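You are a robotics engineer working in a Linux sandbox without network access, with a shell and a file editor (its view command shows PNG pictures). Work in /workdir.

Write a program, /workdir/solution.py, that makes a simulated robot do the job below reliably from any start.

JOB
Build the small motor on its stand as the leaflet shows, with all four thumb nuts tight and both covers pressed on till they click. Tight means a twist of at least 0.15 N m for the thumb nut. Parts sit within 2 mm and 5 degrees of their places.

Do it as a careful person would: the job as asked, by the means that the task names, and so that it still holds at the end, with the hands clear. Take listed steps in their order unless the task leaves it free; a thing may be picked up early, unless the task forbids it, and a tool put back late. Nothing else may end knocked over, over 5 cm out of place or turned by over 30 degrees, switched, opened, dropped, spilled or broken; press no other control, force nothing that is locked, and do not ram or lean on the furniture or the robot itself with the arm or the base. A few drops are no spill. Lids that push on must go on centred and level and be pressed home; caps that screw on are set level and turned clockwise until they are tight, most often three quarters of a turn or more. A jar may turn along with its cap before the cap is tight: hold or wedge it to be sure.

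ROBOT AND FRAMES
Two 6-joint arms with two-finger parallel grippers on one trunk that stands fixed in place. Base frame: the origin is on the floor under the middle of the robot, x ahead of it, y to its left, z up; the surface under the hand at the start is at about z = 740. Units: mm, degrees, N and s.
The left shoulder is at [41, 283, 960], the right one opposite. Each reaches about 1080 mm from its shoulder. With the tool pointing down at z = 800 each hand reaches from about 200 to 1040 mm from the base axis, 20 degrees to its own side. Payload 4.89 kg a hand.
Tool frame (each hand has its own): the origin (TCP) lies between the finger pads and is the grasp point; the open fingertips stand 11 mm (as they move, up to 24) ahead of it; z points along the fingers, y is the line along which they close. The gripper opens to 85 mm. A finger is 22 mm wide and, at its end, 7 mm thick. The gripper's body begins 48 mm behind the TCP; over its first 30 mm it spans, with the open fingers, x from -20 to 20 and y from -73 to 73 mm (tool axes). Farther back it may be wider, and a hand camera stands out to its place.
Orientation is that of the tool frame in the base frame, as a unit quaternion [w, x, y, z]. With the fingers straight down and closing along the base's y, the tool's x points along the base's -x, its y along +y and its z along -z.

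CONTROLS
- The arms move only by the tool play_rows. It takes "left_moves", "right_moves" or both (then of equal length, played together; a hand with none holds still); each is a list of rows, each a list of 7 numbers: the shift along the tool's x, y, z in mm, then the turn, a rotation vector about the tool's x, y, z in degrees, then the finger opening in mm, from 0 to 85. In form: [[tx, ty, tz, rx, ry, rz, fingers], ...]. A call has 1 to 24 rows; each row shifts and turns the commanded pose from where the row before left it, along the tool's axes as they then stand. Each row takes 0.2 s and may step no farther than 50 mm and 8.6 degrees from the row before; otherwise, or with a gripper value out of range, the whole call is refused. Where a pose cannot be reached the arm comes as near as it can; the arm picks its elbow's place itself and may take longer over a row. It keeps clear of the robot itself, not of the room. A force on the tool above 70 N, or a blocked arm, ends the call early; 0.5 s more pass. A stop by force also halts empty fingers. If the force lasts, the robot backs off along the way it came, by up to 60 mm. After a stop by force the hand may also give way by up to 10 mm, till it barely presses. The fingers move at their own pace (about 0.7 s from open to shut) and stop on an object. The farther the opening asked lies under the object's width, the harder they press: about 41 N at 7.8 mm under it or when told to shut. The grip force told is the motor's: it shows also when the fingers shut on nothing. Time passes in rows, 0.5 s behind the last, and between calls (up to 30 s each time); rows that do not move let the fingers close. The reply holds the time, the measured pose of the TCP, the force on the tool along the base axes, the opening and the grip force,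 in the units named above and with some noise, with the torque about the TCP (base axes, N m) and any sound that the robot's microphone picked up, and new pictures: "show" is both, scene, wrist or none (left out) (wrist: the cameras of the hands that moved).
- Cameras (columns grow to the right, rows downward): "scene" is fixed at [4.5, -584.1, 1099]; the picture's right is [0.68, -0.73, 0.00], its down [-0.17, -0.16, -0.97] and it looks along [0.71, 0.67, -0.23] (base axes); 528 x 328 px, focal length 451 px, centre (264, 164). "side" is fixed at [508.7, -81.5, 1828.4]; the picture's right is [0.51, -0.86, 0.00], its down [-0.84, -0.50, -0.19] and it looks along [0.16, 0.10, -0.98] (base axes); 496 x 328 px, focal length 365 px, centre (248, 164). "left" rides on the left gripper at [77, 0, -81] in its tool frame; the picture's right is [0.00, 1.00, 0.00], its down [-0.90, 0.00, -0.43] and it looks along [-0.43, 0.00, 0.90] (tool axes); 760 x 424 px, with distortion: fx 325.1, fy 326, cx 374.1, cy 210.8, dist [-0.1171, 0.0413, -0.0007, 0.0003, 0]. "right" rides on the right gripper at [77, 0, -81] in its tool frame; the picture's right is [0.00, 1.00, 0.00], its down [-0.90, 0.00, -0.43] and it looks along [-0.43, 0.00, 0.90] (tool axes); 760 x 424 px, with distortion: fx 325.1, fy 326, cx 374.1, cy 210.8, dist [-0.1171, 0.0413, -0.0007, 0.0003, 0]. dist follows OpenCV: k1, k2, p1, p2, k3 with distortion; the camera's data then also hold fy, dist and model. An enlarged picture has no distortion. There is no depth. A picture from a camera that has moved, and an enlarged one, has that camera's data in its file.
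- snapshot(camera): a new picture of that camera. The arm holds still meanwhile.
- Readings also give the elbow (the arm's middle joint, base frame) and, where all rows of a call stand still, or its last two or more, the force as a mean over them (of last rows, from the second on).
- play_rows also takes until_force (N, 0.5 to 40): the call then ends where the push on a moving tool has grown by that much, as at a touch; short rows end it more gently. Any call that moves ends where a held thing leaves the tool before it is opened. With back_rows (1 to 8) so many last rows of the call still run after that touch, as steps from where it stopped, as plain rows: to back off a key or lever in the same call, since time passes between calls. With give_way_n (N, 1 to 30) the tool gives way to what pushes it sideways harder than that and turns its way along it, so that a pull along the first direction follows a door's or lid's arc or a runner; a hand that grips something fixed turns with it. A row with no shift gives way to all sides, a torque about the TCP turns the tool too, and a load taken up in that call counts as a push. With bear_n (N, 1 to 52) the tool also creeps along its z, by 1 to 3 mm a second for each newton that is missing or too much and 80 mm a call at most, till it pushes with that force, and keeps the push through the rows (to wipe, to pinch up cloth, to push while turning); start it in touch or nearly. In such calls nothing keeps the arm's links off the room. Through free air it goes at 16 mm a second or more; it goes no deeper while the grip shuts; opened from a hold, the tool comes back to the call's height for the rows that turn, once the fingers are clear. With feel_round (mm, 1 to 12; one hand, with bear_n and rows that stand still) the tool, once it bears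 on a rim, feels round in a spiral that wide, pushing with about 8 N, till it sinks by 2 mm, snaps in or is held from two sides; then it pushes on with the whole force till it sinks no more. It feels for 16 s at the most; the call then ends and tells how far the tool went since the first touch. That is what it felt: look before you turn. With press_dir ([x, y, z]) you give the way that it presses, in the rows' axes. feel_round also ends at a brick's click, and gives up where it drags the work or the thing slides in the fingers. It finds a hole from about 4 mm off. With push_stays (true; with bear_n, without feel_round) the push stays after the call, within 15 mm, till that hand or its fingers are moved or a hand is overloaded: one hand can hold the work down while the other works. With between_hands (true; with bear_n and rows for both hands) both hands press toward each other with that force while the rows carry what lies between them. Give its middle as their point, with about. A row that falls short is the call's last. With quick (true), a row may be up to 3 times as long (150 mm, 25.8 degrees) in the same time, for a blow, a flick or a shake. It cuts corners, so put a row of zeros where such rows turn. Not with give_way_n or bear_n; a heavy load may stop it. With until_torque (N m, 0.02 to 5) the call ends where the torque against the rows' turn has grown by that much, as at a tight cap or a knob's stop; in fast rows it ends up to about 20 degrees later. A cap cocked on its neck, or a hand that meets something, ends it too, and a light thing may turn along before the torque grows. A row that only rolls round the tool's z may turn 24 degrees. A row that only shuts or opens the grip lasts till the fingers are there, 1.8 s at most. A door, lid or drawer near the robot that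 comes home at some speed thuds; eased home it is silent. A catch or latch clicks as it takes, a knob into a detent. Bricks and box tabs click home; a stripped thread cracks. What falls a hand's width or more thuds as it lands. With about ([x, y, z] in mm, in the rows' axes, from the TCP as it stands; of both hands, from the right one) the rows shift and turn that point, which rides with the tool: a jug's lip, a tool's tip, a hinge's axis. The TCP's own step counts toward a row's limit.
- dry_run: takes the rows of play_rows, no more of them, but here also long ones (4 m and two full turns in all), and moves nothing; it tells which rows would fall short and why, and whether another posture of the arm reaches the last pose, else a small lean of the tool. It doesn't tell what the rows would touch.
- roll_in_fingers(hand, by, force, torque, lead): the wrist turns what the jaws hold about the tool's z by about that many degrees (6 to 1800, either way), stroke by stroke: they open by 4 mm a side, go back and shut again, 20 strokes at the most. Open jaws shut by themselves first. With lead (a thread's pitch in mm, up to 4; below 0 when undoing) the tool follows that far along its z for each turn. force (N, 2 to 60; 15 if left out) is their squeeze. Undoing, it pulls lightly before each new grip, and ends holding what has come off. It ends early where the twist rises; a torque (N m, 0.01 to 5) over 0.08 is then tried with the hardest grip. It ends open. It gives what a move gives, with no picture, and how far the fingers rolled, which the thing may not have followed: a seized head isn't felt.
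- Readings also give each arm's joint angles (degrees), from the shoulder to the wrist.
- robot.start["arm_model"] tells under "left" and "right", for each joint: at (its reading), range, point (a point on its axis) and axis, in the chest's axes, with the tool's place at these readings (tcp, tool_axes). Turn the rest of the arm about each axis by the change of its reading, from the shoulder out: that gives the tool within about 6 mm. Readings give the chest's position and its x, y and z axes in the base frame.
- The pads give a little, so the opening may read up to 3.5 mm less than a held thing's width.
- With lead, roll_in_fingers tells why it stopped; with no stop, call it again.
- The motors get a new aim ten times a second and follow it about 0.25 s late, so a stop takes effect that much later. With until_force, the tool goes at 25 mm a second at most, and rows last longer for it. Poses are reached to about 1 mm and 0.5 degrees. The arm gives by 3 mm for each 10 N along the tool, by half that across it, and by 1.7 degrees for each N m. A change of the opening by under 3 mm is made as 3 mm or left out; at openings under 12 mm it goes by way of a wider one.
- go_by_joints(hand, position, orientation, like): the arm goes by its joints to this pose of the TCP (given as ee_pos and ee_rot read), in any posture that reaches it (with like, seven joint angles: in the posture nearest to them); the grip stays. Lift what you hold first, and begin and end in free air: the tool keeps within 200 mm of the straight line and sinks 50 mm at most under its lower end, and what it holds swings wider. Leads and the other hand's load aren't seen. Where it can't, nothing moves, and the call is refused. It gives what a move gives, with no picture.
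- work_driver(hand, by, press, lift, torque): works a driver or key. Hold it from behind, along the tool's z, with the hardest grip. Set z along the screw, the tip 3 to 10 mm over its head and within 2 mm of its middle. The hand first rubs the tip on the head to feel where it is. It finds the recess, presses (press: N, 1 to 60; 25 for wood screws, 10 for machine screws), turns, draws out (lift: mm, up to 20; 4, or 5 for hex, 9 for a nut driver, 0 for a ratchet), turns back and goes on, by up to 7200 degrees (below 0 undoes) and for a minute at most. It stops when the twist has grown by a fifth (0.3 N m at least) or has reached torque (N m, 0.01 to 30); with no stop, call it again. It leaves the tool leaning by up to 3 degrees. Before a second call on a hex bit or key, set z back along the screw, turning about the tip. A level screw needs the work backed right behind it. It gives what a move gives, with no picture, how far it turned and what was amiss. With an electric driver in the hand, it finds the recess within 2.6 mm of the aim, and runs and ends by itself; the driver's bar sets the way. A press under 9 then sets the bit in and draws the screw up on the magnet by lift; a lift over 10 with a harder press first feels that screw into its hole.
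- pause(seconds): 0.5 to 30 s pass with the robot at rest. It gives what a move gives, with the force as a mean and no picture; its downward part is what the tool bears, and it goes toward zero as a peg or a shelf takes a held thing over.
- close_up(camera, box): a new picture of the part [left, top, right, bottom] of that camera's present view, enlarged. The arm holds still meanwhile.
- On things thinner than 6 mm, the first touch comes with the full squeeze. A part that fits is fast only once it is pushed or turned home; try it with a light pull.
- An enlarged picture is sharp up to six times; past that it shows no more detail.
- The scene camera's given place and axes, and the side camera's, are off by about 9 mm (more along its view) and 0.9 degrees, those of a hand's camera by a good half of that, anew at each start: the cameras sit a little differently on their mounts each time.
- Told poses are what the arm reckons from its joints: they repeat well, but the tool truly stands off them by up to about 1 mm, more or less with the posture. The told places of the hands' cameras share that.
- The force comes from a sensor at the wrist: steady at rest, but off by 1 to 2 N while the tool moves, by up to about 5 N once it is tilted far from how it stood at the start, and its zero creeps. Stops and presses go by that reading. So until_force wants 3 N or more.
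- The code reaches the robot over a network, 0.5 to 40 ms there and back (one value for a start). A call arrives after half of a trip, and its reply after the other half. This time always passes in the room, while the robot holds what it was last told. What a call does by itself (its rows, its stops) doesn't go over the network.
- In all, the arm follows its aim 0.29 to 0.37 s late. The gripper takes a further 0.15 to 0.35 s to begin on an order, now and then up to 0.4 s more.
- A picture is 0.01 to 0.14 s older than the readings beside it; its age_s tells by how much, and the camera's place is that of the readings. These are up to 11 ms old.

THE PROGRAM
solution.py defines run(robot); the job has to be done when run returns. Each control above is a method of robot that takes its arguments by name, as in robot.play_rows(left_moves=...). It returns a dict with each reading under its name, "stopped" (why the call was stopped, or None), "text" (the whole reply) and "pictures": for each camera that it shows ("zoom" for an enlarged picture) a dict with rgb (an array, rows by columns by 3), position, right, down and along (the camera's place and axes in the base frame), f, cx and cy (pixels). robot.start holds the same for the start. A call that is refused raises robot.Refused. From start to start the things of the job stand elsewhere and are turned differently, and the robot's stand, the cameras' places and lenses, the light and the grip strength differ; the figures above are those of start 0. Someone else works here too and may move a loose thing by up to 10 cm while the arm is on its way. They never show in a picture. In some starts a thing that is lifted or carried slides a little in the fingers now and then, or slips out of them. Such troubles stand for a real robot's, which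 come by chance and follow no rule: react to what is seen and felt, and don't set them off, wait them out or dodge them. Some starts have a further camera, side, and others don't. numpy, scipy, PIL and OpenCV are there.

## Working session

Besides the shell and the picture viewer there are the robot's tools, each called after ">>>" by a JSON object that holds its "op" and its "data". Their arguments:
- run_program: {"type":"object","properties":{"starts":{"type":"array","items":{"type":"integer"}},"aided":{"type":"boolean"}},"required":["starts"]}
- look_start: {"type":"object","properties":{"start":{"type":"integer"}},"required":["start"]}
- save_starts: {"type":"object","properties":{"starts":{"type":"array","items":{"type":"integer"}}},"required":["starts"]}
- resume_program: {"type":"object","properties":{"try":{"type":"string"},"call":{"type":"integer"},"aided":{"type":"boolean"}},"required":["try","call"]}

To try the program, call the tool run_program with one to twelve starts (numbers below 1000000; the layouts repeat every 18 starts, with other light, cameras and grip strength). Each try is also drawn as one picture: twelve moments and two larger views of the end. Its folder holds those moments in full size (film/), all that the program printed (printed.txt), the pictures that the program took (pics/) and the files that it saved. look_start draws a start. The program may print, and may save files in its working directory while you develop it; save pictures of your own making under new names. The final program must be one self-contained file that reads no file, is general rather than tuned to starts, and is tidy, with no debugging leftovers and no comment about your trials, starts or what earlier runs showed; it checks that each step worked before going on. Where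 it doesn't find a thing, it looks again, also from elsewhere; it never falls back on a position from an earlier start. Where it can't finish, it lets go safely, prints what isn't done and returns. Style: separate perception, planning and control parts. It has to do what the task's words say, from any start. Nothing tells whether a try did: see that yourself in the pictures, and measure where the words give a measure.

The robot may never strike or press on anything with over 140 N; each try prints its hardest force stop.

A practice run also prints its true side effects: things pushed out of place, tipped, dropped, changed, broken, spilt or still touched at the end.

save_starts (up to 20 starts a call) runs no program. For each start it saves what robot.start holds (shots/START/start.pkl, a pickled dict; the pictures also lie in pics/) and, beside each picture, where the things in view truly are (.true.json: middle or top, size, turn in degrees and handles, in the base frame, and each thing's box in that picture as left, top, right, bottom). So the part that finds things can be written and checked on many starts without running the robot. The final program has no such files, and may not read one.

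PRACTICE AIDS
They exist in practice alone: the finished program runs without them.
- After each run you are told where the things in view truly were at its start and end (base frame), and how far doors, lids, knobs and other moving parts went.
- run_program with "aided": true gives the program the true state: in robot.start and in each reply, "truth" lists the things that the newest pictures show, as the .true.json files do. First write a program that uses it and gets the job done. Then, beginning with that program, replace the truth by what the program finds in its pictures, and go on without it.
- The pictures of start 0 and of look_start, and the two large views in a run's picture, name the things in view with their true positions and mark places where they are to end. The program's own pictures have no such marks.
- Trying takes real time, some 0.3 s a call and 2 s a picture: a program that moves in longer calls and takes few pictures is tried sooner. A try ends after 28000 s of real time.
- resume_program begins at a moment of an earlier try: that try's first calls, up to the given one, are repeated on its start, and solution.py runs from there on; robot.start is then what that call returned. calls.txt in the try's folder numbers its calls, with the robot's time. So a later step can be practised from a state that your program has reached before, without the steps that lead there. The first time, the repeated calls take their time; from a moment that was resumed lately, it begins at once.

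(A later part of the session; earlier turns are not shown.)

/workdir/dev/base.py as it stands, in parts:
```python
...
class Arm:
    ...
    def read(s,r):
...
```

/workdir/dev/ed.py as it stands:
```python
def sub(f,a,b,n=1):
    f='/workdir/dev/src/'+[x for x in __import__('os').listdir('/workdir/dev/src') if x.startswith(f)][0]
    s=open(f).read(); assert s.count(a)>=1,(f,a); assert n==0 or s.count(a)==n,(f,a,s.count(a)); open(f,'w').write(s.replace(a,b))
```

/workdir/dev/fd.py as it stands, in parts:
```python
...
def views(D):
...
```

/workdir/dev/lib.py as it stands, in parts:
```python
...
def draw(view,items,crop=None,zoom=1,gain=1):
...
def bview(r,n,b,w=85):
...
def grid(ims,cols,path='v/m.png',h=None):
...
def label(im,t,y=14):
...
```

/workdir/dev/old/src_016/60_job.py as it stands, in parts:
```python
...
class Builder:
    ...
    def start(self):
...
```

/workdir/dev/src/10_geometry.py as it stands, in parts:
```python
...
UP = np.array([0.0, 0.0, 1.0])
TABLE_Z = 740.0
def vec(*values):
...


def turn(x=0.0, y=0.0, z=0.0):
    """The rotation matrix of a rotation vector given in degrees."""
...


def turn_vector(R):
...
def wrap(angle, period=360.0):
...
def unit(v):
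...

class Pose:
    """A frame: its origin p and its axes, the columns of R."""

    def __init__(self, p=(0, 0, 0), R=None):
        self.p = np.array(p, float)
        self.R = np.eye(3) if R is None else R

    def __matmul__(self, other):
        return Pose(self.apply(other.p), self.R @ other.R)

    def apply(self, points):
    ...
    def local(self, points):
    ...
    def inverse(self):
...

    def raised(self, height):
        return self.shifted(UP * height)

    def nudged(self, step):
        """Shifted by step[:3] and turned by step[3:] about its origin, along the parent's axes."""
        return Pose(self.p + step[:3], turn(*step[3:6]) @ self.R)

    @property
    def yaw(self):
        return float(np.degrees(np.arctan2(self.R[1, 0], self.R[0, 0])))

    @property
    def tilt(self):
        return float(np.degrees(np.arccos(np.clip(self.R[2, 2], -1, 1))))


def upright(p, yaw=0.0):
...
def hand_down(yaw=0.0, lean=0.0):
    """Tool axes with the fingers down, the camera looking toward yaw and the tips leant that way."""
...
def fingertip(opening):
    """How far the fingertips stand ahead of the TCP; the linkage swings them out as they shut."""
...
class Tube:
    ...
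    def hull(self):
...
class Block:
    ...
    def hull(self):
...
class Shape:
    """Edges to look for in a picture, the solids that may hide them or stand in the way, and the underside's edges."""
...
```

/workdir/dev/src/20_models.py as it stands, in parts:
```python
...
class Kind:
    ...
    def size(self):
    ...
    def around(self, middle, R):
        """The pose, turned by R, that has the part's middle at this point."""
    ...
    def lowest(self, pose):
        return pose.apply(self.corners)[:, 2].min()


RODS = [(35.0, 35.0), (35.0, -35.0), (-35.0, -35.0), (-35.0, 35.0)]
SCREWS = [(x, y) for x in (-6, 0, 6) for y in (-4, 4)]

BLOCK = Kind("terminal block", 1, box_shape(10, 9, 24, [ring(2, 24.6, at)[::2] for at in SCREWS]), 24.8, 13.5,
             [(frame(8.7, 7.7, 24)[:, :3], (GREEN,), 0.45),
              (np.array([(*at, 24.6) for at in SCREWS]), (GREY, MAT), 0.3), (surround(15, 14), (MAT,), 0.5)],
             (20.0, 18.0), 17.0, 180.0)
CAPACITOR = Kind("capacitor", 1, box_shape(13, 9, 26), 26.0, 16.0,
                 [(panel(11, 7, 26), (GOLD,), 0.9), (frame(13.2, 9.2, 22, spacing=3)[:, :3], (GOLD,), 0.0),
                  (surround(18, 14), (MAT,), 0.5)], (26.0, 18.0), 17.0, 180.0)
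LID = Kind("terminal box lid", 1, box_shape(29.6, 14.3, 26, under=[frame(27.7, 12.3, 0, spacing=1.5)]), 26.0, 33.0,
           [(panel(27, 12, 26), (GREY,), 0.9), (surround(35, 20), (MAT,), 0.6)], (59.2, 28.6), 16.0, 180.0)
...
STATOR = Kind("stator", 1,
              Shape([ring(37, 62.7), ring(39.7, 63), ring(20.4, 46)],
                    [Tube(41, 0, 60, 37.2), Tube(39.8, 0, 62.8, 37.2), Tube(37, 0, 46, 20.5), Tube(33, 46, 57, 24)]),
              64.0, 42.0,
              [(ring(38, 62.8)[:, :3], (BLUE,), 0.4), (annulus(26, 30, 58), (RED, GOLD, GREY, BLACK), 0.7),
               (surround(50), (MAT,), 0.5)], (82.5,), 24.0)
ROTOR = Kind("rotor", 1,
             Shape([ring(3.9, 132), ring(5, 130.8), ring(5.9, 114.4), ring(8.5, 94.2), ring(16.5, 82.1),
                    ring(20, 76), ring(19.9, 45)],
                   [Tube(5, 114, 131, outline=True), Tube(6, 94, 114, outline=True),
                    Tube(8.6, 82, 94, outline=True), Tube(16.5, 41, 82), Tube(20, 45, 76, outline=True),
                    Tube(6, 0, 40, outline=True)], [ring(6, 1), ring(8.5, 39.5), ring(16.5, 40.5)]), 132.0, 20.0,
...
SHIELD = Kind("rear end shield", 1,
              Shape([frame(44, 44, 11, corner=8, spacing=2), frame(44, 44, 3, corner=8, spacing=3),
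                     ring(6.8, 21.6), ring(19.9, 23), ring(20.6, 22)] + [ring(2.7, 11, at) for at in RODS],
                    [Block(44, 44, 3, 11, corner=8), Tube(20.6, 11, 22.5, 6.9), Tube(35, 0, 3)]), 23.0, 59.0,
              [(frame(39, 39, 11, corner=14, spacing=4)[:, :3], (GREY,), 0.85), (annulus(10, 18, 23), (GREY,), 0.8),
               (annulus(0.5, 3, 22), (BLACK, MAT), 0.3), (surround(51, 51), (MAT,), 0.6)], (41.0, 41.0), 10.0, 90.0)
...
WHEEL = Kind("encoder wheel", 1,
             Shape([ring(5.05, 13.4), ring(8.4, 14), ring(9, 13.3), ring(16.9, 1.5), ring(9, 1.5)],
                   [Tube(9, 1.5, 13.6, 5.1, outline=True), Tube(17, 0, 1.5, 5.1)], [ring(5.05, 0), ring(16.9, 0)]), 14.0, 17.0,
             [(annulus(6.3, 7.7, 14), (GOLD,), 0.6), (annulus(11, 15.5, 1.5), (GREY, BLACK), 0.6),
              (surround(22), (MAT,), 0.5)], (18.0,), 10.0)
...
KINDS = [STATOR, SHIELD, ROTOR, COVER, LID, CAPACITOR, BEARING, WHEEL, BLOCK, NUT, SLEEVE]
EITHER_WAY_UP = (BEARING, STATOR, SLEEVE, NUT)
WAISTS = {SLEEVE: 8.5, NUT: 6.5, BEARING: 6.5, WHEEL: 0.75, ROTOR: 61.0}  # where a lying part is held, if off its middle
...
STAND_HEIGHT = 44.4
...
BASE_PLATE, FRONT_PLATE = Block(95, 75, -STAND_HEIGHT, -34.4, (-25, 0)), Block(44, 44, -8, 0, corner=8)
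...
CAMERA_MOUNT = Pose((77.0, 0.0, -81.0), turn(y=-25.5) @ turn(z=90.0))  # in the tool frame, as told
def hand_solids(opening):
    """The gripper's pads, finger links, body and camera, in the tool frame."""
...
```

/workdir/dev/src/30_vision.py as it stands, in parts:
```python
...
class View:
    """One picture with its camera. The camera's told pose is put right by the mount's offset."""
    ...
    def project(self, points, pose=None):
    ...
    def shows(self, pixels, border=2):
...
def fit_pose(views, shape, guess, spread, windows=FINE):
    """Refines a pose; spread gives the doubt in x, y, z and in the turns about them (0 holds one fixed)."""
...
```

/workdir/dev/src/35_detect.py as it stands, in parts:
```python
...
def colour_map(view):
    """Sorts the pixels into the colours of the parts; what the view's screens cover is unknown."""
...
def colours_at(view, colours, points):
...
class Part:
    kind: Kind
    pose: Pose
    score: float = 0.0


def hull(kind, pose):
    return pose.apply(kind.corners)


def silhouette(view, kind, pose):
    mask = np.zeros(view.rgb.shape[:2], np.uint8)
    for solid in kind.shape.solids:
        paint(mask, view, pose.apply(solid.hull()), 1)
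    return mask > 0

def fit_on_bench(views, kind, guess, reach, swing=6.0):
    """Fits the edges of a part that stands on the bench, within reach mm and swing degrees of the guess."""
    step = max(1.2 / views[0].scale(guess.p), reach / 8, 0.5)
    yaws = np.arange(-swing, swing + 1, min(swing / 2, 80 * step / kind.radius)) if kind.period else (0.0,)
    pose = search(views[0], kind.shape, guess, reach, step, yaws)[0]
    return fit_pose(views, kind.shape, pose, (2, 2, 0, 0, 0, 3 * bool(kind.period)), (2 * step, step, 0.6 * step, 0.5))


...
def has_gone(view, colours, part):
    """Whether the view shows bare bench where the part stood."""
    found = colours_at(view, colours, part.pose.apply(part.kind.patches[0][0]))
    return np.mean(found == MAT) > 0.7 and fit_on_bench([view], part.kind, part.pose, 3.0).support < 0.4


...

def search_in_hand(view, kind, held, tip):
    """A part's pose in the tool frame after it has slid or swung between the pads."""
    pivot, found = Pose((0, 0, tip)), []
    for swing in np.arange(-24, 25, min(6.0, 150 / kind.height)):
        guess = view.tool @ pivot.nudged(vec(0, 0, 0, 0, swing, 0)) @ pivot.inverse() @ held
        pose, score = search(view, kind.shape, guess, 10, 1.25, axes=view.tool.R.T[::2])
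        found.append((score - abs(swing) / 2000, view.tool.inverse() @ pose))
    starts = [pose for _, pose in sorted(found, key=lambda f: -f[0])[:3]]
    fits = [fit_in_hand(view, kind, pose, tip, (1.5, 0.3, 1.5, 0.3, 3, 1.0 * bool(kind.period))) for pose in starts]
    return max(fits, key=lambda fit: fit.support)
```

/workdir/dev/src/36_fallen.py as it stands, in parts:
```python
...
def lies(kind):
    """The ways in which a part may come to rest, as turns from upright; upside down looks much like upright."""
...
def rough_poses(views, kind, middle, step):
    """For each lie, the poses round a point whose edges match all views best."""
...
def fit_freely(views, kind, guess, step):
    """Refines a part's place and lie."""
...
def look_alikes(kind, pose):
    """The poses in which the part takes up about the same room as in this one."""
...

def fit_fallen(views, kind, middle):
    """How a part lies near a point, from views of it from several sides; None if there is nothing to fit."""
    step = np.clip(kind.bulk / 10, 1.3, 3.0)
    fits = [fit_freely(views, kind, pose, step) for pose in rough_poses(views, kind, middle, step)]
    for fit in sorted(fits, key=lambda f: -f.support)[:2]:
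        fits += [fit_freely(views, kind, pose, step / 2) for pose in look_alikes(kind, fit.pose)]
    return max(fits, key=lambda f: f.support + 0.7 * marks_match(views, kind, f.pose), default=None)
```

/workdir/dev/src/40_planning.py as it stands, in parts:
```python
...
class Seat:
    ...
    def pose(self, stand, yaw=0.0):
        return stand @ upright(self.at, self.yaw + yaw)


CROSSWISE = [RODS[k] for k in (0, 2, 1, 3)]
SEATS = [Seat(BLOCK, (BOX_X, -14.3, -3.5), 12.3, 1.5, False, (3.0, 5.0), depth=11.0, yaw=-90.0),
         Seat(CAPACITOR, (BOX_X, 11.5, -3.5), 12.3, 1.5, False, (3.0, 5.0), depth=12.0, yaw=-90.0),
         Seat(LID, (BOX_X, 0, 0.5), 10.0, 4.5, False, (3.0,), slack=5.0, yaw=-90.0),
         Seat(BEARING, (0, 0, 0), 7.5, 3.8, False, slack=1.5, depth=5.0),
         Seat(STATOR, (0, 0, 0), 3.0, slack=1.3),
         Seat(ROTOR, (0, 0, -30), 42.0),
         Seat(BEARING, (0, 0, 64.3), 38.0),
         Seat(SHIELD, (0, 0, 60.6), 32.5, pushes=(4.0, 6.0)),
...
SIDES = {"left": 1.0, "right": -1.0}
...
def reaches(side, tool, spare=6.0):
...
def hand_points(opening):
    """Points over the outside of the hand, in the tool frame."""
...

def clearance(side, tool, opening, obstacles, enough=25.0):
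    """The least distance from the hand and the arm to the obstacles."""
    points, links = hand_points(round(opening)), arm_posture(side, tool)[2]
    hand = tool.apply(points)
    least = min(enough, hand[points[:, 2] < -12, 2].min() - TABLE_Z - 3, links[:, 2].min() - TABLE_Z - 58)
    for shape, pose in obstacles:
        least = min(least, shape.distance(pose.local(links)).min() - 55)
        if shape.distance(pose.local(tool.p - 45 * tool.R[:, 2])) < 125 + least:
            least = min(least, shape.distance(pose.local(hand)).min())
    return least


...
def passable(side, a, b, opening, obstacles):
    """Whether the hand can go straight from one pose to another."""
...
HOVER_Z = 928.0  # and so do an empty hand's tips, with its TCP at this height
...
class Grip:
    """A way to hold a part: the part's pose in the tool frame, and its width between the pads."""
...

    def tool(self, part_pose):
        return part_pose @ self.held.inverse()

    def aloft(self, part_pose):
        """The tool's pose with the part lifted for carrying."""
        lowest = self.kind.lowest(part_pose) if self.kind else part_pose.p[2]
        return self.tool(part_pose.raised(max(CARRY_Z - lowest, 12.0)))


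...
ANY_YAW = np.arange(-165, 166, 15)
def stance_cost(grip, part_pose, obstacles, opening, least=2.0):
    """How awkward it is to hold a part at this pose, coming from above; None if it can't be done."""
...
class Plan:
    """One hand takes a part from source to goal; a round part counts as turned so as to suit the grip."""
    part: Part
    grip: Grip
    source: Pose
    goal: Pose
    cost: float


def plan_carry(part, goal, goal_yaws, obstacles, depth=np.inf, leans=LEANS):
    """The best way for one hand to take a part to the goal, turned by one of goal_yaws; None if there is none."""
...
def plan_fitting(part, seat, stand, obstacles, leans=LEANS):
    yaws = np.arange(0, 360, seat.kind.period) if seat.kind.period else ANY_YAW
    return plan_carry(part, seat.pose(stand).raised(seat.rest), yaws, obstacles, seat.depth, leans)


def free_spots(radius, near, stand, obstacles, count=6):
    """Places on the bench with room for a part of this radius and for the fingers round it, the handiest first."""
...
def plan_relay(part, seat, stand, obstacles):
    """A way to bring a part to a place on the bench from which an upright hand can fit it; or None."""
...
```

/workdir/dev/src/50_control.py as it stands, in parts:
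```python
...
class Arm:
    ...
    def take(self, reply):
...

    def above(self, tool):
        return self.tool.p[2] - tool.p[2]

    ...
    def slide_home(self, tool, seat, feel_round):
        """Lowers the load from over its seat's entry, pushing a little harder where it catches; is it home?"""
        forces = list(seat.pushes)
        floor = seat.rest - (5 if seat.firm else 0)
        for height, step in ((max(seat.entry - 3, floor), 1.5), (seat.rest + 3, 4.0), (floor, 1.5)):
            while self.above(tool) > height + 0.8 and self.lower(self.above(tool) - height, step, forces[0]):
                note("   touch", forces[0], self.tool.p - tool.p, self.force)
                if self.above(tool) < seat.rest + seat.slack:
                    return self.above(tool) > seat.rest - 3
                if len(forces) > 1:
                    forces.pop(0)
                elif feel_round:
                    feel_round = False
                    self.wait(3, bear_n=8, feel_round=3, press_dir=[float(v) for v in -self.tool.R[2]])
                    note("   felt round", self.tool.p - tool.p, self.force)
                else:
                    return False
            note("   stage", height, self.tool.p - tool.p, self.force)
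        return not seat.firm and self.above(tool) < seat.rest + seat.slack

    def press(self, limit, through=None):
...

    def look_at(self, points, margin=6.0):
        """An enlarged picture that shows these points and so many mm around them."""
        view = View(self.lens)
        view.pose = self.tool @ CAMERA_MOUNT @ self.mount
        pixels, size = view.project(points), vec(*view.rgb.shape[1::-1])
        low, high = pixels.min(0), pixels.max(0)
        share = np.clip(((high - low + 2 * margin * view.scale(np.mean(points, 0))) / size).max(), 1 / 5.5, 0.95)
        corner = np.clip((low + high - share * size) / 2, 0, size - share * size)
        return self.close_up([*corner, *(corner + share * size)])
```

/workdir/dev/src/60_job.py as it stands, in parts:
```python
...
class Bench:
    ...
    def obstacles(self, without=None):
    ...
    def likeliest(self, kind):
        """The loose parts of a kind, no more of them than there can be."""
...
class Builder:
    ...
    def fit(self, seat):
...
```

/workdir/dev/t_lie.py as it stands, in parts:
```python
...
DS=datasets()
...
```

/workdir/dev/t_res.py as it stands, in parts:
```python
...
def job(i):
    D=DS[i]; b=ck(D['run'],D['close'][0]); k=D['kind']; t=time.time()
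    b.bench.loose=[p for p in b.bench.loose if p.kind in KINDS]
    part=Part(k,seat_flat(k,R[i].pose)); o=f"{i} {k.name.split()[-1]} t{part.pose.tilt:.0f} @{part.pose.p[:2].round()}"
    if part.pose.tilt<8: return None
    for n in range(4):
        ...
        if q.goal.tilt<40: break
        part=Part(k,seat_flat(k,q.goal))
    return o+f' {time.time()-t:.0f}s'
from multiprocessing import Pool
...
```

```bash
cd /workdir/dev; cat > t_none.py <<'E'
from t_lie import *
R=pickle.load(open('lies2.pkl','rb'))
ims=[]
for i in (57,99,36,45,68):
    D=DS[i]; b,V=views(D); k=D['kind']
    b.bench.loose=[p for p in b.bench.loose if p.kind in KINDS]
    v=bview(D['run'],D['over'],b); ims.append(label(draw(v,[(k.shape,R[i].pose)]),str(i)))
    print(i,R[i].pose.p,turn_vector(R[i].pose.R),b.bench.stand.p,[(p.kind.name,(p.pose.p-R[i].pose.apply(k.middle))[:2].round()) for p in b.bench.loose if np.linalg.norm(p.pose.p-R[i].pose.apply(k.middle))<130])
grid(ims,3)
E
python t_none.py
```

```text
57 [740.94 279.63 759.31] [ 47.28  80.73 -47.28] [850.56 101.31 783.9 ] [('stator', array([-86., -89.])), ('capacitor', array([40., 29.])), ('spacer sleeve', array([86., 13.]))]
99 [668.24 372.15 757.32] [-107.38   31.16  110.11] [751.24  99.46 783.92] [('bearing', array([  18., -125.])), ('stator', array([51., 49.]))]
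36 [657.12  65.78 747.71] [ 34.58 106.72 107.2 ] [799.48 100.79 783.79] [('thumb nut', array([  40., -120.]))]
45 [686.97 442.44 757.99] [-39.01  82.39  40.12] [751.79 150.59 784.44] [('terminal box lid', array([   4., -116.])), ('stator', array([71., -7.])), ('bearing', array([-78.,  76.]))]
68 [680.99 345.47 759.21] [ 13.78  89.48 -13.64] [801.09  99.73 783.63] [('terminal block', array([ 12., -57.])), ('thumb nut', array([-67., -71.])), ('bearing', array([-11.,  44.])), ('capacitor', array([ 38., 110.]))]
```

View /workdir/v/m.png

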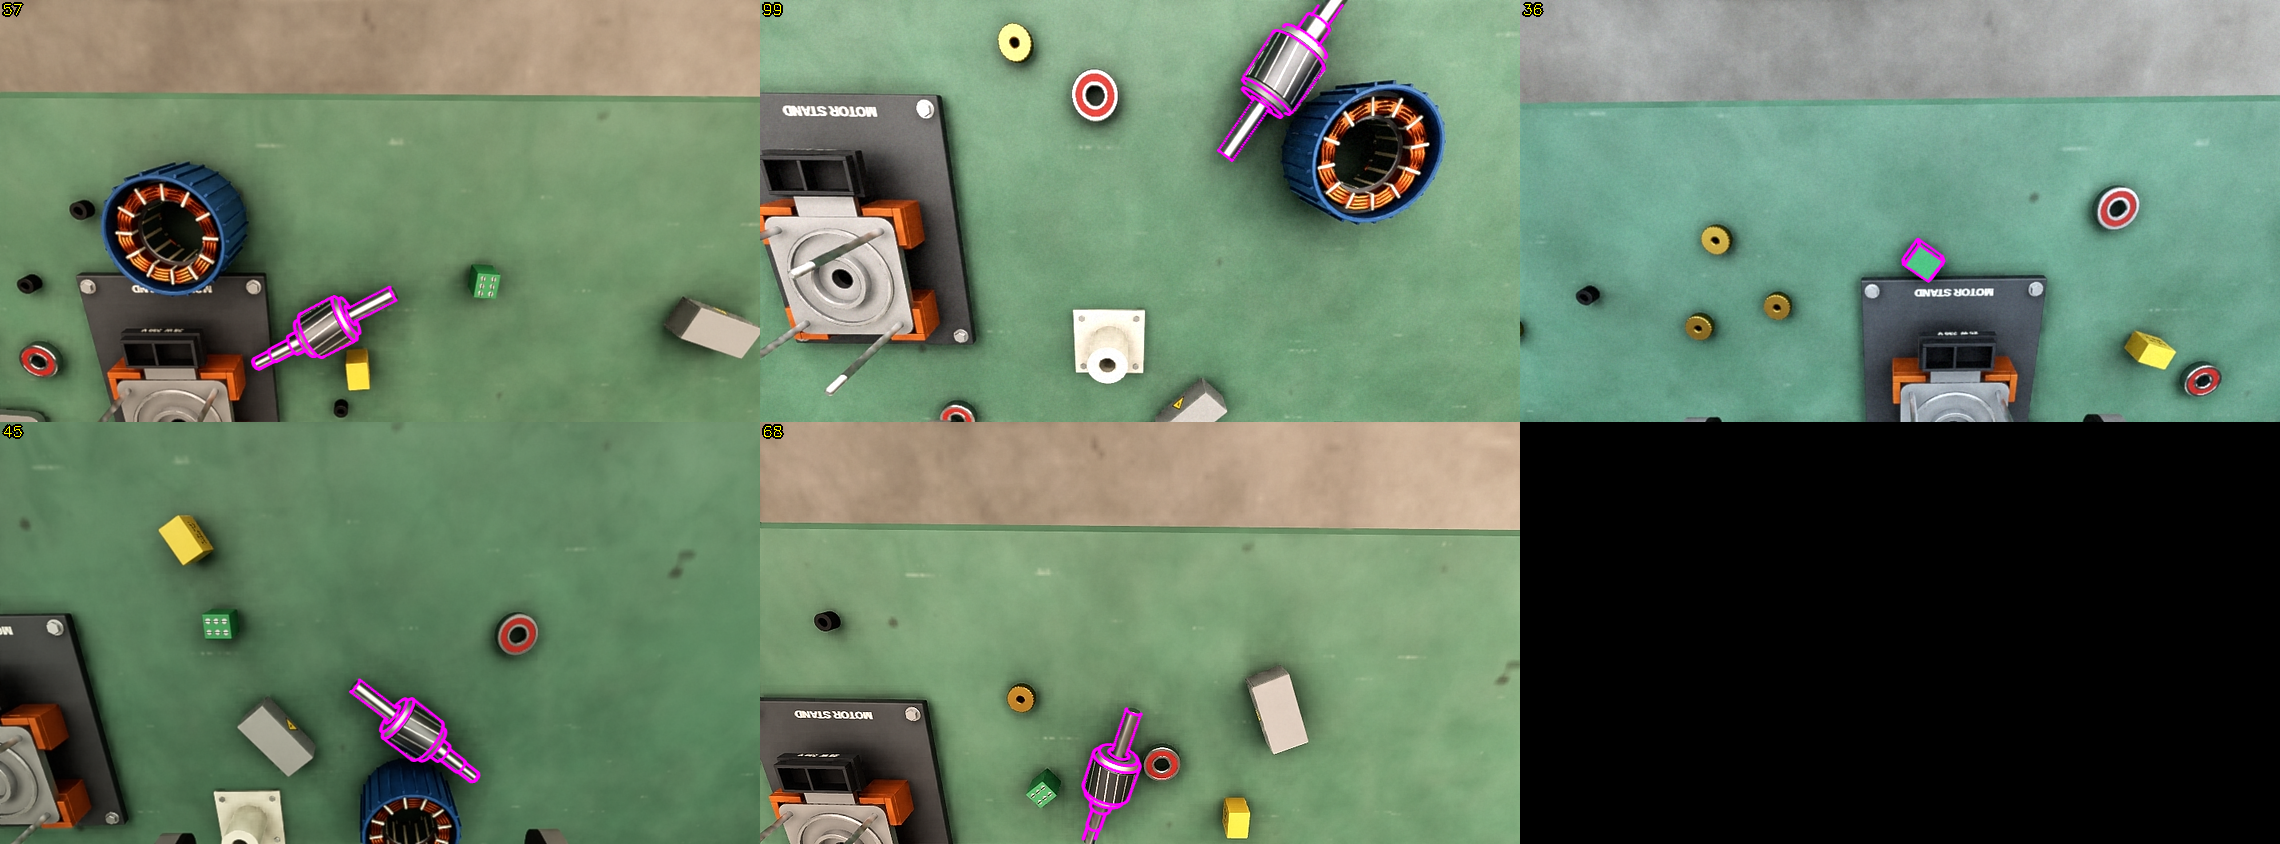

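```bash
cd /workdir; for s in 0 2 4 5 6 7 8 9 12 14 15 16; do echo "== $s"; awk '/plan terminal box lid/{f=1} f{print} /done terminal box lid/{f=0}' runs/020_start$s/log.txt | grep -E "seated|touch|pressed|TROUBLE|stage" | cut -c1-120 | tail -7; done; grep -h TROUBLE runs/020_start*/log.txt | cut -d' ' -f3- | sort | uniq -c
```

```text
== 0
[109]    stage 7.00 [-0.27 -0.11  7.98] [0.6 0.8 1.2]
[109]    stage 7.50 [-0.27 -0.11  7.98] [0.6 0.8 1.2]
[110]    touch 3.00 [-0.27 -0.11  8.08] [0.7 0.3 0.5]
[114]  seated [ 0.31 -0.65  1.44] -0.38 0.99 271
[123]  pressed to [ 0.87 -0.19 -1.86]
[127]  seated [ 0.12  0.1  -0.32] 0.03 0.93 360
== 2
[106]    touch 3.00 [-0.47 -0.12  8.33] [ 0.1 -0.5  0.9]
[110]  seated [ 0.34 -0.1  -0.6 ] 0.36 0.29 276
[125]  pressed to [ 6.19  0.58 -1.52]
[129]  seated [ 0.05  0.02 -0.52] -0.01 0.96 340
== 4
[106]    stage 7.00 [-0.12  0.14  7.46] [-0.8 -0.1  1.1]
[106]    stage 7.50 [-0.12  0.14  7.46] [-0.8 -0.1  1.1]
[107]    touch 3.00 [-0.12  0.14  7.46] [-0.7  0.   1.4]
[111]  seated [-0.19 -0.24 -0.13] -0.32 0.70 266
[120]  pressed to [ 1.13  0.58 -2.11]
[124]  seated [-0.21  0.07 -0.87] -0.08 0.85 353
== 5
[119]    stage 7.00 [0.42 0.44 6.25] [ 0.3 -0.5 -0.4]
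[119]    stage 7.50 [0.42 0.44 6.25] [ 0.3 -0.5 -0.4]
[120]    touch 3.00 [0.52 0.44 5.85] [ 0.4 -0.3 -0.5]
[124]  seated [-0.53 -0.3   1.93] 0.08 0.96 313
[134]  pressed to [ 1.47  0.49 -1.69]
[138]  seated [ 0.11  0.16 -0.11] 0.05 0.93 360
== 6
[104]    stage 7.00 [ 0.4  -0.14  7.64] [0.3 0.  0.3]
[104]    stage 7.50 [ 0.4  -0.14  7.64] [0.3 0.  0.3]
[105]    touch 3.00 [ 0.8  -0.24  6.24] [ 0.4 -0.1  1.1]
[109]  seated [0.05 0.42 0.88] -0.01 0.53 313
[120]  pressed to [ 2.22  0.05 -1.67]
[124]  seated [0.13 0.07 0.02] 0.37 0.91 349
== 7
[107]    stage 7.00 [-0.54  0.05  6.42] [-0.5  0.2  0.7]
[107]    stage 7.50 [-0.54  0.05  6.42] [-0.5  0.2  0.7]
[108]    touch 3.00 [-0.54  0.05  6.32] [-0.4  0.   1.4]
[112]  seated [-0.25  0.09  0.27] 0.48 0.84 313
[122]  pressed to [ 0.48 -0.03 -1.26]
[126]  seated [ 0.06  0.19 -0.38] 0.37 0.98 347
== 8
[118]    stage 7.00 [-0.02 -0.08  7.49] [-0.9  0.4  0.1]
[118]    stage 7.50 [-0.02 -0.08  7.49] [-0.9  0.4  0.1]
[119]    touch 3.00 [-0.02 -0.08  7.09] [-0.7  0.8  0.9]
[123]  seated [-0.    0.25 -0.34] -0.09 0.84 313
[133]  pressed to [ 0.88 -0.29 -1.61]
[137]  seated [ 0.11  0.2  -0.02] -0.11 0.91 360
== 9
[125]    stage 7.00 [0.52 0.06 7.16] [0.1 0.4 0.6]
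[125]    stage 7.50 [0.52 0.06 7.16] [0.1 0.4 0.6]
[126]    stage 4.50 [0.42 0.16 3.96] [-0.3  0.2  0.6]
[130]  seated [-0.25 -0.22  1.79] 0.06 0.77 313
[139]  pressed to [ 0.7   0.02 -1.21]
[143]  seated [ 0.15  0.17 -0.04] 0.14 0.82 354
== 12
[501]  seated [ 0.31 -0.08  0.56] 0.00 0.91 236
[517]    stage 9.50 [0.11 0.18 9.36] [0.  1.  0.6]
[518]    stage 5.50 [0.11 0.18 4.96] [0.4 0.5 0.5]
[519]    touch 4.00 [-0.19  0.28  1.96] [0.  1.1 2.6]
[523]  seated [-0.08  0.29  1.27] 0.00 0.86 319
[532]  pressed to -0.14
[535]  seated [-0.18 -0.    0.11] 0.00 0.91 243
== 14
[96]    stage 7.00 [ 0.16 -0.17  7.12] [-0.1  0.4  0.5]
[96]    stage 7.50 [ 0.16 -0.17  7.12] [-0.1  0.4  0.5]
[97]    touch 3.00 [-0.04 -0.37  6.32] [0.4 0.7 1.6]
[101]  seated [0.26 0.03 1.06] 0.20 0.38 313
[115]  pressed to [ 4.19  0.11 -2.67]
[119]  seated [ 0.07  0.16 -0.07] -0.09 0.83 356
== 15
[122]    touch 3.00 [-0.22 -0.47  7.82] [ 1.4 -0.3  1.2]
[126]  seated [-0.06  0.19  1.74] 0.02 0.88 313
[136]  pressed to [ 1.46 -0.58 -1.45]
[140]  seated [-0.    0.   -0.29] -0.03 0.90 336
== 16
[553]  seated [-0.22  0.24 -0.37] 0.00 0.91 249
[571]    stage 9.50 [-0.16  0.04  9.51] [-1.1  0.8  0.7]
[572]    stage 5.50 [-0.06 -0.26  6.01] [-0.7  0.8  0.6]
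[573]    touch 4.00 [-0.06  0.14  1.61] [-0.8  0.5  1.6]
[577]  seated [-0.55 -0.1   1.85] 0.00 0.91 318
[586]  pressed to 0.43
[589]  seated [-0.39  0.05  0.3 ] 0.00 0.90 243
      1 bearing it isn't where it was
      1 capacitor it slipped out of the fingers
      6 capacitor no hand can take it
      1 encoder cover it slipped out of the fingers
      1 encoder wheel it slipped out of the fingers
      3 rear end shield it isn't where it was
      2 stator it isn't where it was
      2 terminal box lid it slipped out of the fingers
      5 thumb nut it slipped out of the fingers
```

```bash
cd /workdir/dev; cp -r src old/src_021b; python - <<'E'
from ed import sub
# geometry
sub('10','''class Pose:
    """A frame''','''def angle_between(A, B):
    return float(np.linalg.norm(turn_vector(A.T @ B)))


def squared(R, axis, boxy):
    """The axes R of a box or a cylinder, turned so that it lies flat against a plane across the parent's given axis."""
    normal = R[axis]
    flat = np.trunc(normal / np.abs(normal).max()) if boxy or abs(normal[2]) > 0.7 else unit(normal * (1, 1, 0))
    about = np.cross(flat, normal)
    return R @ turn(*unit(about) * np.degrees(np.arcsin(np.linalg.norm(about))))


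def first(options):
    return next(filter(None, options), None)


class Pose:
    """A frame''')
# models
sub('20','''        return pose.apply(self.corners)[:, 2].min()
''','''        return pose.apply(self.corners)[:, 2].min()

    def highest(self, pose):
        return pose.apply(self.corners)[:, 2].max()
''')
sub('20','''EITHER_WAY_UP = (''','''BOXES = (BLOCK, CAPACITOR, LID)
EITHER_WAY_UP = (''')
sub('35','''    score: float = 0.0

''','''    score: float = 0.0

    @property
    def middle(self):
        return self.pose.apply(self.kind.middle)

    @property
    def stands(self):
        """Whether it stands upright on the bench."""
        return self.pose.tilt < 1 and abs(self.pose.p[2] - TABLE_Z) < 0.1

''')
sub('35','''    """Fits the edges of a part that stands on the bench, within''','''    """Fits the edges of a part at rest on the bench, within''')
sub('35','''    return fit_pose(views, kind.shape, pose, (2, 2, 0, 0, 0, 3 * bool(kind.period)), (2 * step, step, 0.6 * step, 0.5))
''','''    turns = bool(kind.period) or guess.tilt > 20
    return fit_pose(views, kind.shape, pose, (2, 2, 0, 0, 0, 3 * turns), (2 * step, step, 0.6 * step, 0.5))
''')
sub('35','''    found = colours_at(view, colours, part.pose.apply(part.kind.patches[0][0]))
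''','''    points = part.pose.apply(part.kind.patches[0][0])
    found = colours_at(view, colours, points if part.stands else (hull(part.kind, part.pose) + 2 * part.middle) / 3)
''')
sub('35','''def search_in_hand(view''','''def has_slid(view, kind, before, now):
    """Whether two poses in the hand differ in a way that the camera can tell; it is poor at telling distance."""
    a, b = (view.tool.apply(pose.apply(kind.middle)) for pose in (before, now))
    return np.linalg.norm(np.cross(b - a, unit(a - view.pose.p))) > 0.7 or angle_between(before.R, now.R) > 2.5


def search_in_hand(view''')
sub('36','''def fit_fallen(views, kind, middle):
    """How a part lies near a point, from views of it from several sides; None if there is nothing to fit."""
    step = np.clip(kind.bulk / 10, 1.3, 3.0)
    fits = [fit_freely(views, kind, pose, step) for pose in rough_poses(views, kind, middle, step)]
''','''def fit_fallen(views, kind, middle, guesses=()):
    """How a part lies near a point, from views of it from several sides; None if there is nothing to fit."""
    step = np.clip(kind.bulk / 10, 1.3, 3.0)
    fits = [fit_freely(views, kind, pose, step) for pose in [*guesses, *rough_poses(views, kind, middle, step)]]
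''')
s=open('src/36_fallen.py').read()
s+='''

def shows_its_colour(views, kind, pose):
    found = np.concatenate([colour_map(view)[silhouette(view, kind, pose)] for view in views])
    return np.isin(found, kind.patches[0][1]).sum() > 0.12 * len(found)


def at_rest(kind, pose, stand):
    """A fitted pose made exact, where the part plainly lies on the bench or on the stand's base plate."""
    if kind in EITHER_WAY_UP and pose.tilt > 90:
        pose = look_alikes(kind, pose)[1]
    middle = pose.apply(kind.middle)
    on_plate = BASE_PLATE.distance(stand.local(middle) * (1, 1, 0) + UP * BASE_PLATE.high) <= 0.1
    level = stand.p[2] + BASE_PLATE.high if on_plate else TABLE_Z
    for guess in (kind.around(middle, squared(pose.R, 2, kind.period)), pose):
        if angle_between(guess.R, pose.R) < 8 and abs(kind.lowest(guess) - level) < 3:
            return guess.raised(level - kind.lowest(guess))
    return pose
'''
open('src/36_fallen.py','w').write(s)
# planning
sub('40','''        return stand @ upright(self.at, self.yaw + yaw)
''','''        return stand @ upright(self.at, self.yaw + yaw)

    def allows(self, height):
        return -2.5 < height < max(self.rest + 2.8, 3.5)

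    def holds(self, pose, stand):
        """Whether a part at this pose lies in the seat."""
        off = self.pose(stand).inverse() @ pose
        return (np.hypot(*off.p[:2]) < 2.5 and self.allows(off.p[2]) and off.tilt < 4.5
                and not (self.kind.period and abs(wrap(off.yaw, self.kind.period)) > 5))
''')
sub('40','''    def tool(self, part_pose):
        return part_pose @ self.held.inverse()
''','''    def tool(self, part_pose):
        return part_pose @ self.held.inverse()

    def over(self, part_pose):
        """The tool's pose with the fingertips just clear of the part's top."""
        tool = self.tool(part_pose)
        return tool.raised(self.kind.highest(part_pose) - lowest_of_hand(tool, self.width) + 6)
''')
sub('40','''def clearance(side''','''def lowest_of_hand(tool, opening):
    return tool.apply(hand_points(round(opening)))[:, 2].min()


def clearance(side''')
sub('45','''def lowest_of_hand(tool, opening):
    return tool.apply(hand_points(round(opening)))[:, 2].min()


''','')
sub('40','''    goal: Pose
    cost: float
''','''    goal: Pose
    cost: float
    fits: bool = False  # whether the goal is the part's seat
''')
sub('40','''    return plan_carry(part, seat.pose(stand).raised(seat.rest), yaws, obstacles, seat.depth, leans)
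''','''    plan = plan_carry(part, seat.pose(stand).raised(seat.rest), yaws, obstacles, seat.depth, leans)
    return plan and replace(plan, fits=True)
''')
# control
sub('50','''        return not seat.firm and self.above(tool) < seat.rest + seat.slack
''','''        return seat.rest - 3 < self.above(tool) < seat.rest + seat.slack
''')
sub('50','''    def above(self, tool):''','''    @property
    def level(self):
        """The bench top's height as this arm sees it."""
        return self.stand.p[2] - STAND_HEIGHT

    def above(self, tool):''')
sub('50','''    def look_at(self, points, margin=6.0):
        """An enlarged picture that shows these points and so many mm around them."""
        view = View(self.lens)
        view.pose = self.tool @ CAMERA_MOUNT @ self.mount
        pixels''','''    def present_view(self):
        """The camera as it now stands, without a new picture."""
        view = View(self.lens)
        view.pose = self.tool @ CAMERA_MOUNT @ self.mount
        return view

    def faces(self, point):
        view = self.present_view()
        return view.shows(view.project(point), 15)

    def look_at(self, points, margin=6.0):
        """An enlarged picture that shows these points and so many mm around them."""
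        view = self.present_view()
        pixels''')
E
cat > src/45_rescue.py <<'E'


# =================================================================================================
# Planning: parts that have fallen or are hard to get at, and the choice of the next move
# =================================================================================================

BEARINGS = [(0, 25, -25, 45), (120, 95, 70, 45), (-120, -95, -70, -45)]  # one view of a fallen part from each group


def plan_view(side, point, radius, bearings, obstacles):
    """A pose of the open hand from which its camera sees a thing slantwise, along one of these bearings."""
    hand = Shape([], hand_solids(85.0)[:9])
    for bearing, distance, aside in itertools.product(bearings, (200.0, 150.0, 90.0), (0, 75, -75, 45, -45)):
        eye = point - turn(z=bearing) @ (distance, 0, 0)
        R = hand_down(bearing + aside)
        tool = Pose((*(eye - R @ CAMERA_MOUNT.p)[:2], max(HOVER_Z, point[2] + 130)), R)
        if abs(bearing + aside) < 125 and reaches(side, tool, 10) and clearance(side, tool, 85, obstacles) > 12:
            ray = tool.apply(CAMERA_MOUNT.p) - point
            sight = point + UP * 4 + unit(ray) * np.arange(radius, np.linalg.norm(ray) - 30, 4.0)[:, None]
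            if all(shape.distance(pose.local(sight)).min() > 3 for shape, pose in obstacles + [(hand, tool)]):
                return tool
    return None


def pinches(kind, pose, cramped):
    """(the hand's yaw, the width, a point between the pads) for each way to take a part as it lies."""
    axis = pose.R[:, 2]
    if pose.tilt < 40:
        widths, height = (kind.widths[0], kind.widths[-1], np.inf), kind.height - kind.depth / 2.5
    else:
        widths, height = np.where([1, 1, kind is not WHEEL], kind.size, np.inf), WAISTS.get(kind, kind.height / 2)
    if kind.period:
        lines = zip(pose.R.T, widths)
    elif abs(axis[2]) > 0.93:
        lines = [(turn(z=yaw)[:, 1], widths[0]) for yaw in range(0, 180, 20)]
    else:
        lines = [(unit(np.cross(axis, UP)), widths[0]), (axis, widths[2])]
    for (across, width), flip in itertools.product(lines, (1, -1)):
        if abs(across[2]) < 0.4 and width < 83:
            yaw, by_ends = np.degrees(np.arctan2(-flip * across[0], flip * across[1])), abs(across @ axis) > 0.7
            point = pose.apply(kind.middle if by_ends else UP * height)
            yield yaw, float(width), point
            if cramped and (by_ends or kind in BOXES):
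                yield yaw, float(width), vec(*point[:2], kind.highest(pose) - 4)


# Where a pad may bear: how far toward its lower side, and how far behind its tip.
PAD_SPOTS = [(0, 10), (0, 6), (4, 6), (4, 3.5), (6, 3), (6, 1.5), (0, 2.5), (7, 5), (-7, 5), (-7, 2)]
RESCUE_LEANS = (-56, -48, -40, -30, -20, -10, 0, 10, 20, 30, 42)


def leaning_grips(side, kind, pose, pinch, lean):
    """The grips on a part with the hand leant so far that keep the pads off the ground, the deepest first."""
    (yaw, width, point), R = pinch, hand_down(pinch[0], lean)
    for aside, depth in PAD_SPOTS if reaches(side, Pose(point, R), -10) else ():
        tool = Pose(point - R @ vec(-aside if lean < 0 else aside, 0, fingertip(width) - depth), R)
        if (lowest_of_hand(tool, width) > kind.lowest(pose) + 1.6
                and kind.shape.distance(pose.local(tool.apply(hand_points(round(width + 4))))).min() > 1):
            yield Grip(side, lean, tool.inverse() @ pose, width, 2 * depth, kind), abs(aside) / 4 - depth / 3


def laid(grip, R, spot):
    """The pose in which a held part, turned by R, is let go over a spot: as low as it and the fingers can go."""
    pose = grip.kind.around(spot, R)
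    return pose.raised(spot[2] - min(grip.kind.lowest(pose), lowest_of_hand(grip.tool(pose), grip.width) - 1.5))


def swings(kind, pose, yaw):
    """(cost, angle): how far the hand may swing a part toward upright; one that is nearly so falls on its foot."""
    forward, across = (turn(z=yaw).T @ pose.R[:, 2])[:2]
    angle = np.degrees(np.arctan2(forward, pose.R[2, 2]))
    if abs(across) > 0.4 or pose.tilt < 1:
        return []
    if abs(angle) > 145:
        return [(0.0, angle - 90 * np.sign(angle)), (0.0, angle - 270 * np.sign(angle))]
    left = 0.0 if kind in (ROTOR, STATOR, SHIELD) else 0.45 * np.degrees(np.arctan2(min(kind.size[:2]), kind.height))
    return [(0.0, angle)] + ([(left / 8, angle - np.sign(angle) * left)] if 0 < left < abs(angle) else [])


def rescue_grips(part, obstacles, swung=True, cramped=False, whim=lambda: 0.0):
    """(cost, grip, the part's pose, its axes at the end) for the grips that can take a part, and swing it up."""
    kind, options = part.kind, []
    poses = look_alikes(kind, part.pose) if kind in EITHER_WAY_UP and part.pose.tilt > 60 else [part.pose]
    for pose, side, lean in itertools.product(poses, SIDES, RESCUE_LEANS[2:] if cramped else RESCUE_LEANS):
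        for pinch in pinches(kind, pose, cramped):
            angles = [(cost, angle) for cost, angle in (swings(kind, pose, pinch[0]) if swung else [(0.0, 0.0)])
                      if -57 < lean + angle < 44]
            grips = itertools.islice(leaning_grips(side, kind, pose, pinch, lean), None if cramped else 1)
            for (grip, poor), (cost, angle) in itertools.product(grips if angles else (), angles):
                R = hand_down(0, lean + angle) @ grip.held.R
                drop = kind.lowest(laid(grip, R, np.zeros(3)))
                cost += poor + drop + (lean ** 2 + (lean + angle) ** 2) / 900 + whim()
                options += [(cost, grip, pose, R), (cost + 3, replace(grip, play=7.0), pose, R)]
    for cost, grip, pose, R in sorted(options, key=lambda option: option[0]):
        stance = stance_cost(grip, pose, obstacles, grip.opening, least=1.0)
        if stance is not None:
            yield cost + stance / 3, grip, pose, R


def plan_laying(grip, R, start, stand, obstacles, suits=lambda goal: True):
    """Where and how turned to lay down a held part that comes from the start; None if there is no room."""
    kind = grip.kind
    radius = kind.radius if R[2, 2] > 0.8 else np.hypot(kind.radius, kind.height / 2)
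    for spot in free_spots(radius, (start.p + (stand.p[0] - 150, start.p[1], 0)) / 2, stand, obstacles, 12):
        goals = [laid(grip, turn(z=yaw) @ R, spot) for yaw in ANY_YAW[1::2]]
        costs = [stance_cost(grip, goal, obstacles, min(grip.width + 8, 85), least=4.0) for goal in goals]
        for _, k in sorted((cost, k) for k, cost in enumerate(costs) if cost is not None):
            if passable(grip.side, grip.aloft(start), grip.aloft(goals[k]), grip.width, obstacles) and suits(goals[k]):
                return goals[k]
    return None


def plan_rescue(part, stand, obstacles, whim=lambda: 0.0):
    """A move that stands a part upright at a free place, or else lays it so that the next move can."""
    def suits(goal):
        return goal.tilt < 40 or any(rescue_grips(Part(part.kind, goal), obstacles))

    for swung, cramped in ((True, False), (False, False), (False, True)):
        options = itertools.islice(rescue_grips(part, obstacles, swung, cramped, whim), 12)
        for cost, grip, source, R in sorted(options, key=lambda option: option[0])[:4]:
            goal = plan_laying(grip, R, source, stand, obstacles, suits)
            if goal:
                return Plan(part, grip, source, goal, cost)
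    return None


def plan_move(seat, bench, whim):
    """The next move toward filling a seat, or None; whim varies the choice of grips.

    Fallen parts are stood up first. A part that is hard to reach is brought nearer, and room is made round one
    that no hand can take.
    """
    def rescue(parts):
        return first(plan_rescue(part, bench.stand, bench.obstacles(part), whim) for part in parts)

    def fitting(parts):
        plans = [plan_fitting(part, seat, bench.stand, bench.obstacles(part)) for part in parts]
        best = min(filter(None, plans), key=lambda plan: plan.cost, default=None)
        limit = np.inf if best is None or best.grip.lean > 22 else best.cost
        relays = (plan_relay(part, seat, bench.stand, bench.obstacles(part)) for part in parts if limit > 45)
        return first(relay for relay in relays if relay and relay.cost < limit) or best

    wanted = bench.likeliest(seat.kind)
    standing = [part for part in wanted if part.stands]
    gaps = {other: min(np.linalg.norm(other.middle - part.middle) for part in wanted) - other.kind.radius
            for other in bench.loose if other not in wanted}
    neighbours = sorted((other for other, gap in gaps.items() if gap < 80), key=gaps.get)
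    return (rescue([part for part in bench.loose if not part.stands]) or fitting(standing)
            or rescue(standing + neighbours))
E
export OMP_NUM_THREADS=1 OPENBLAS_NUM_THREADS=1; sed -i 's/{time.time()-t:.0f}s/{time.time()-t:.1f}s/' t_res.py; timeout 560 python t_res.py | cut -c1-170 | grep -v cover
```

```text
90 capacitor t90 @[ 616. -175.] | r w26 d3.5 p14 L-40>34 t16 drop0.0 c6 0.1s
38 wheel t124 @[ 572. -233.] | r w34 d6.0 p14 L-56>38 t30 drop3.7 c12 0.1s
0 rotor t92 @[585. 411.] | l w40 d10.0 p14 L42>-50 t0 drop0.0 c3 0.1s
11 rotor t91 @[653. 472.] | l w40 d10.0 p14 L42>-49 t0 drop0.0 c2 0.1s
22 rotor t91 @[679. 288.] | l w40 d10.0 p14 L42>-49 t0 drop0.0 c3 0.1s
33 rotor t90 @[624. 368.] | l w40 d10.0 p14 L42>-48 t0 drop0.0 c3 0.1s
45 rotor t89 @[687. 442.] | l w40 d6.0 p7 L-48>-48 t89 drop0.0 c13 | l w40 d10.0 p14 L42>-47 t0 drop0.0 c2 0.3s
57 rotor t90 @[741. 280.] NONE 1.0s
68 rotor t90 @[681. 345.] | l w40 d10.0 p14 L-20>-20 t90 drop0.0 c2 | r w40 d10.0 p14 L42>-48 t0 drop0.0 c4 0.2s
78 rotor t91 @[716. 318.] | l w40 d10.0 p14 L42>-49 t0 drop0.0 c3 0.1s
87 rotor t90 @[646. 226.] | l w40 d10.0 p14 L42>-48 t0 drop0.0 c3 0.1s
99 rotor t89 @[668. 372.] NONE 0.8s
110 rotor t90 @[840. 328.] | l w40 d10.0 p14 L42>-48 t0 drop0.0 c3 0.1s
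122 rotor t90 @[724. 470.] | l w40 d10.0 p14 L42>-48 t0 drop0.0 c3 0.1s
15 sleeve t89 @[ 697. -251.] | r w13 d1.5 p14 L42>-26 t21 drop0.1 c8 0.1s
28 sleeve t89 @[769. -74.] | r w13 d1.5 p14 L42>-28 t21 drop0.6 c8 0.1s
53 sleeve t90 @[624.  27.] | r w13 d1.5 p14 L42>-27 t21 drop0.4 c8 0.1s
62 sleeve t90 @[628. -10.] | r w13 d1.5 p14 L-48>21 t21 drop0.0 c8 0.1s
73 sleeve t90 @[ 648. -130.] | r w13 d1.5 p14 L-48>21 t21 drop0.0 c8 0.1s
81 sleeve t90 @[ 709. -171.] | r w13 d1.5 p14 L-48>21 t21 drop0.0 c8 0.1s
104 sleeve t89 @[694. -76.] | r w13 d1.5 p14 L-40>28 t21 drop0.5 c8 0.1s
128 sleeve t90 @[ 611. -160.] | l w13 d1.5 p14 L-48>21 t21 drop0.0 c8 0.1s
36 block t90 @[657.  66.] | l w24 d2.5 p14 L0>0 t90 drop0.0 c4 | l w20 d3.5 p14 L30>-44 t16 drop0.0 c6 1.1s
80 block t90 @[681. 208.] | l w20 d3.5 p14 L-40>34 t16 drop0.0 c7 0.1s
89 block t89 @[649. 430.] | l w18 d3.5 p14 L-40>33 t16 drop0.0 c6 0.1s
1 lid t91 @[687. 348.] | l w59 d6.0 p14 L42>-49 t0 drop0.8 c6 0.1s
34 lid t90 @[838. -64.] | r w26 d10.0 p14 L0>0 t90 drop0.0 c-2 | r w59 d6.0 p14 L-48>42 t0 drop0.4 c5 0.3s
46 lid t180 @[739. 259.] | l w59 d6.0 p14 L-56>34 t90 drop0.6 c8 | l w59 d6.0 p14 L-48>42 t0 drop0.4 c4 0.3s
69 lid t90 @[723. 578.] | l w59 d6.0 p14 L30>-39 t21 drop0.0 c4 0.1s
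111 lid t180 @[848. 435.] | l w29 d6.0 p14 L-48>42 t90 drop0.0 c5 | l w29 d10.0 p14 L-30>39 t21 drop0.0 c3 0.2s
123 lid t89 @[801. 528.] | l w59 d6.0 p7 L20>-48 t21 drop0.0 c12 0.1s
55 nut t90 @[ 724. -253.] | r w21 d3.5 p14 L-40>21 t29 drop0.0 c7 0.1s
```

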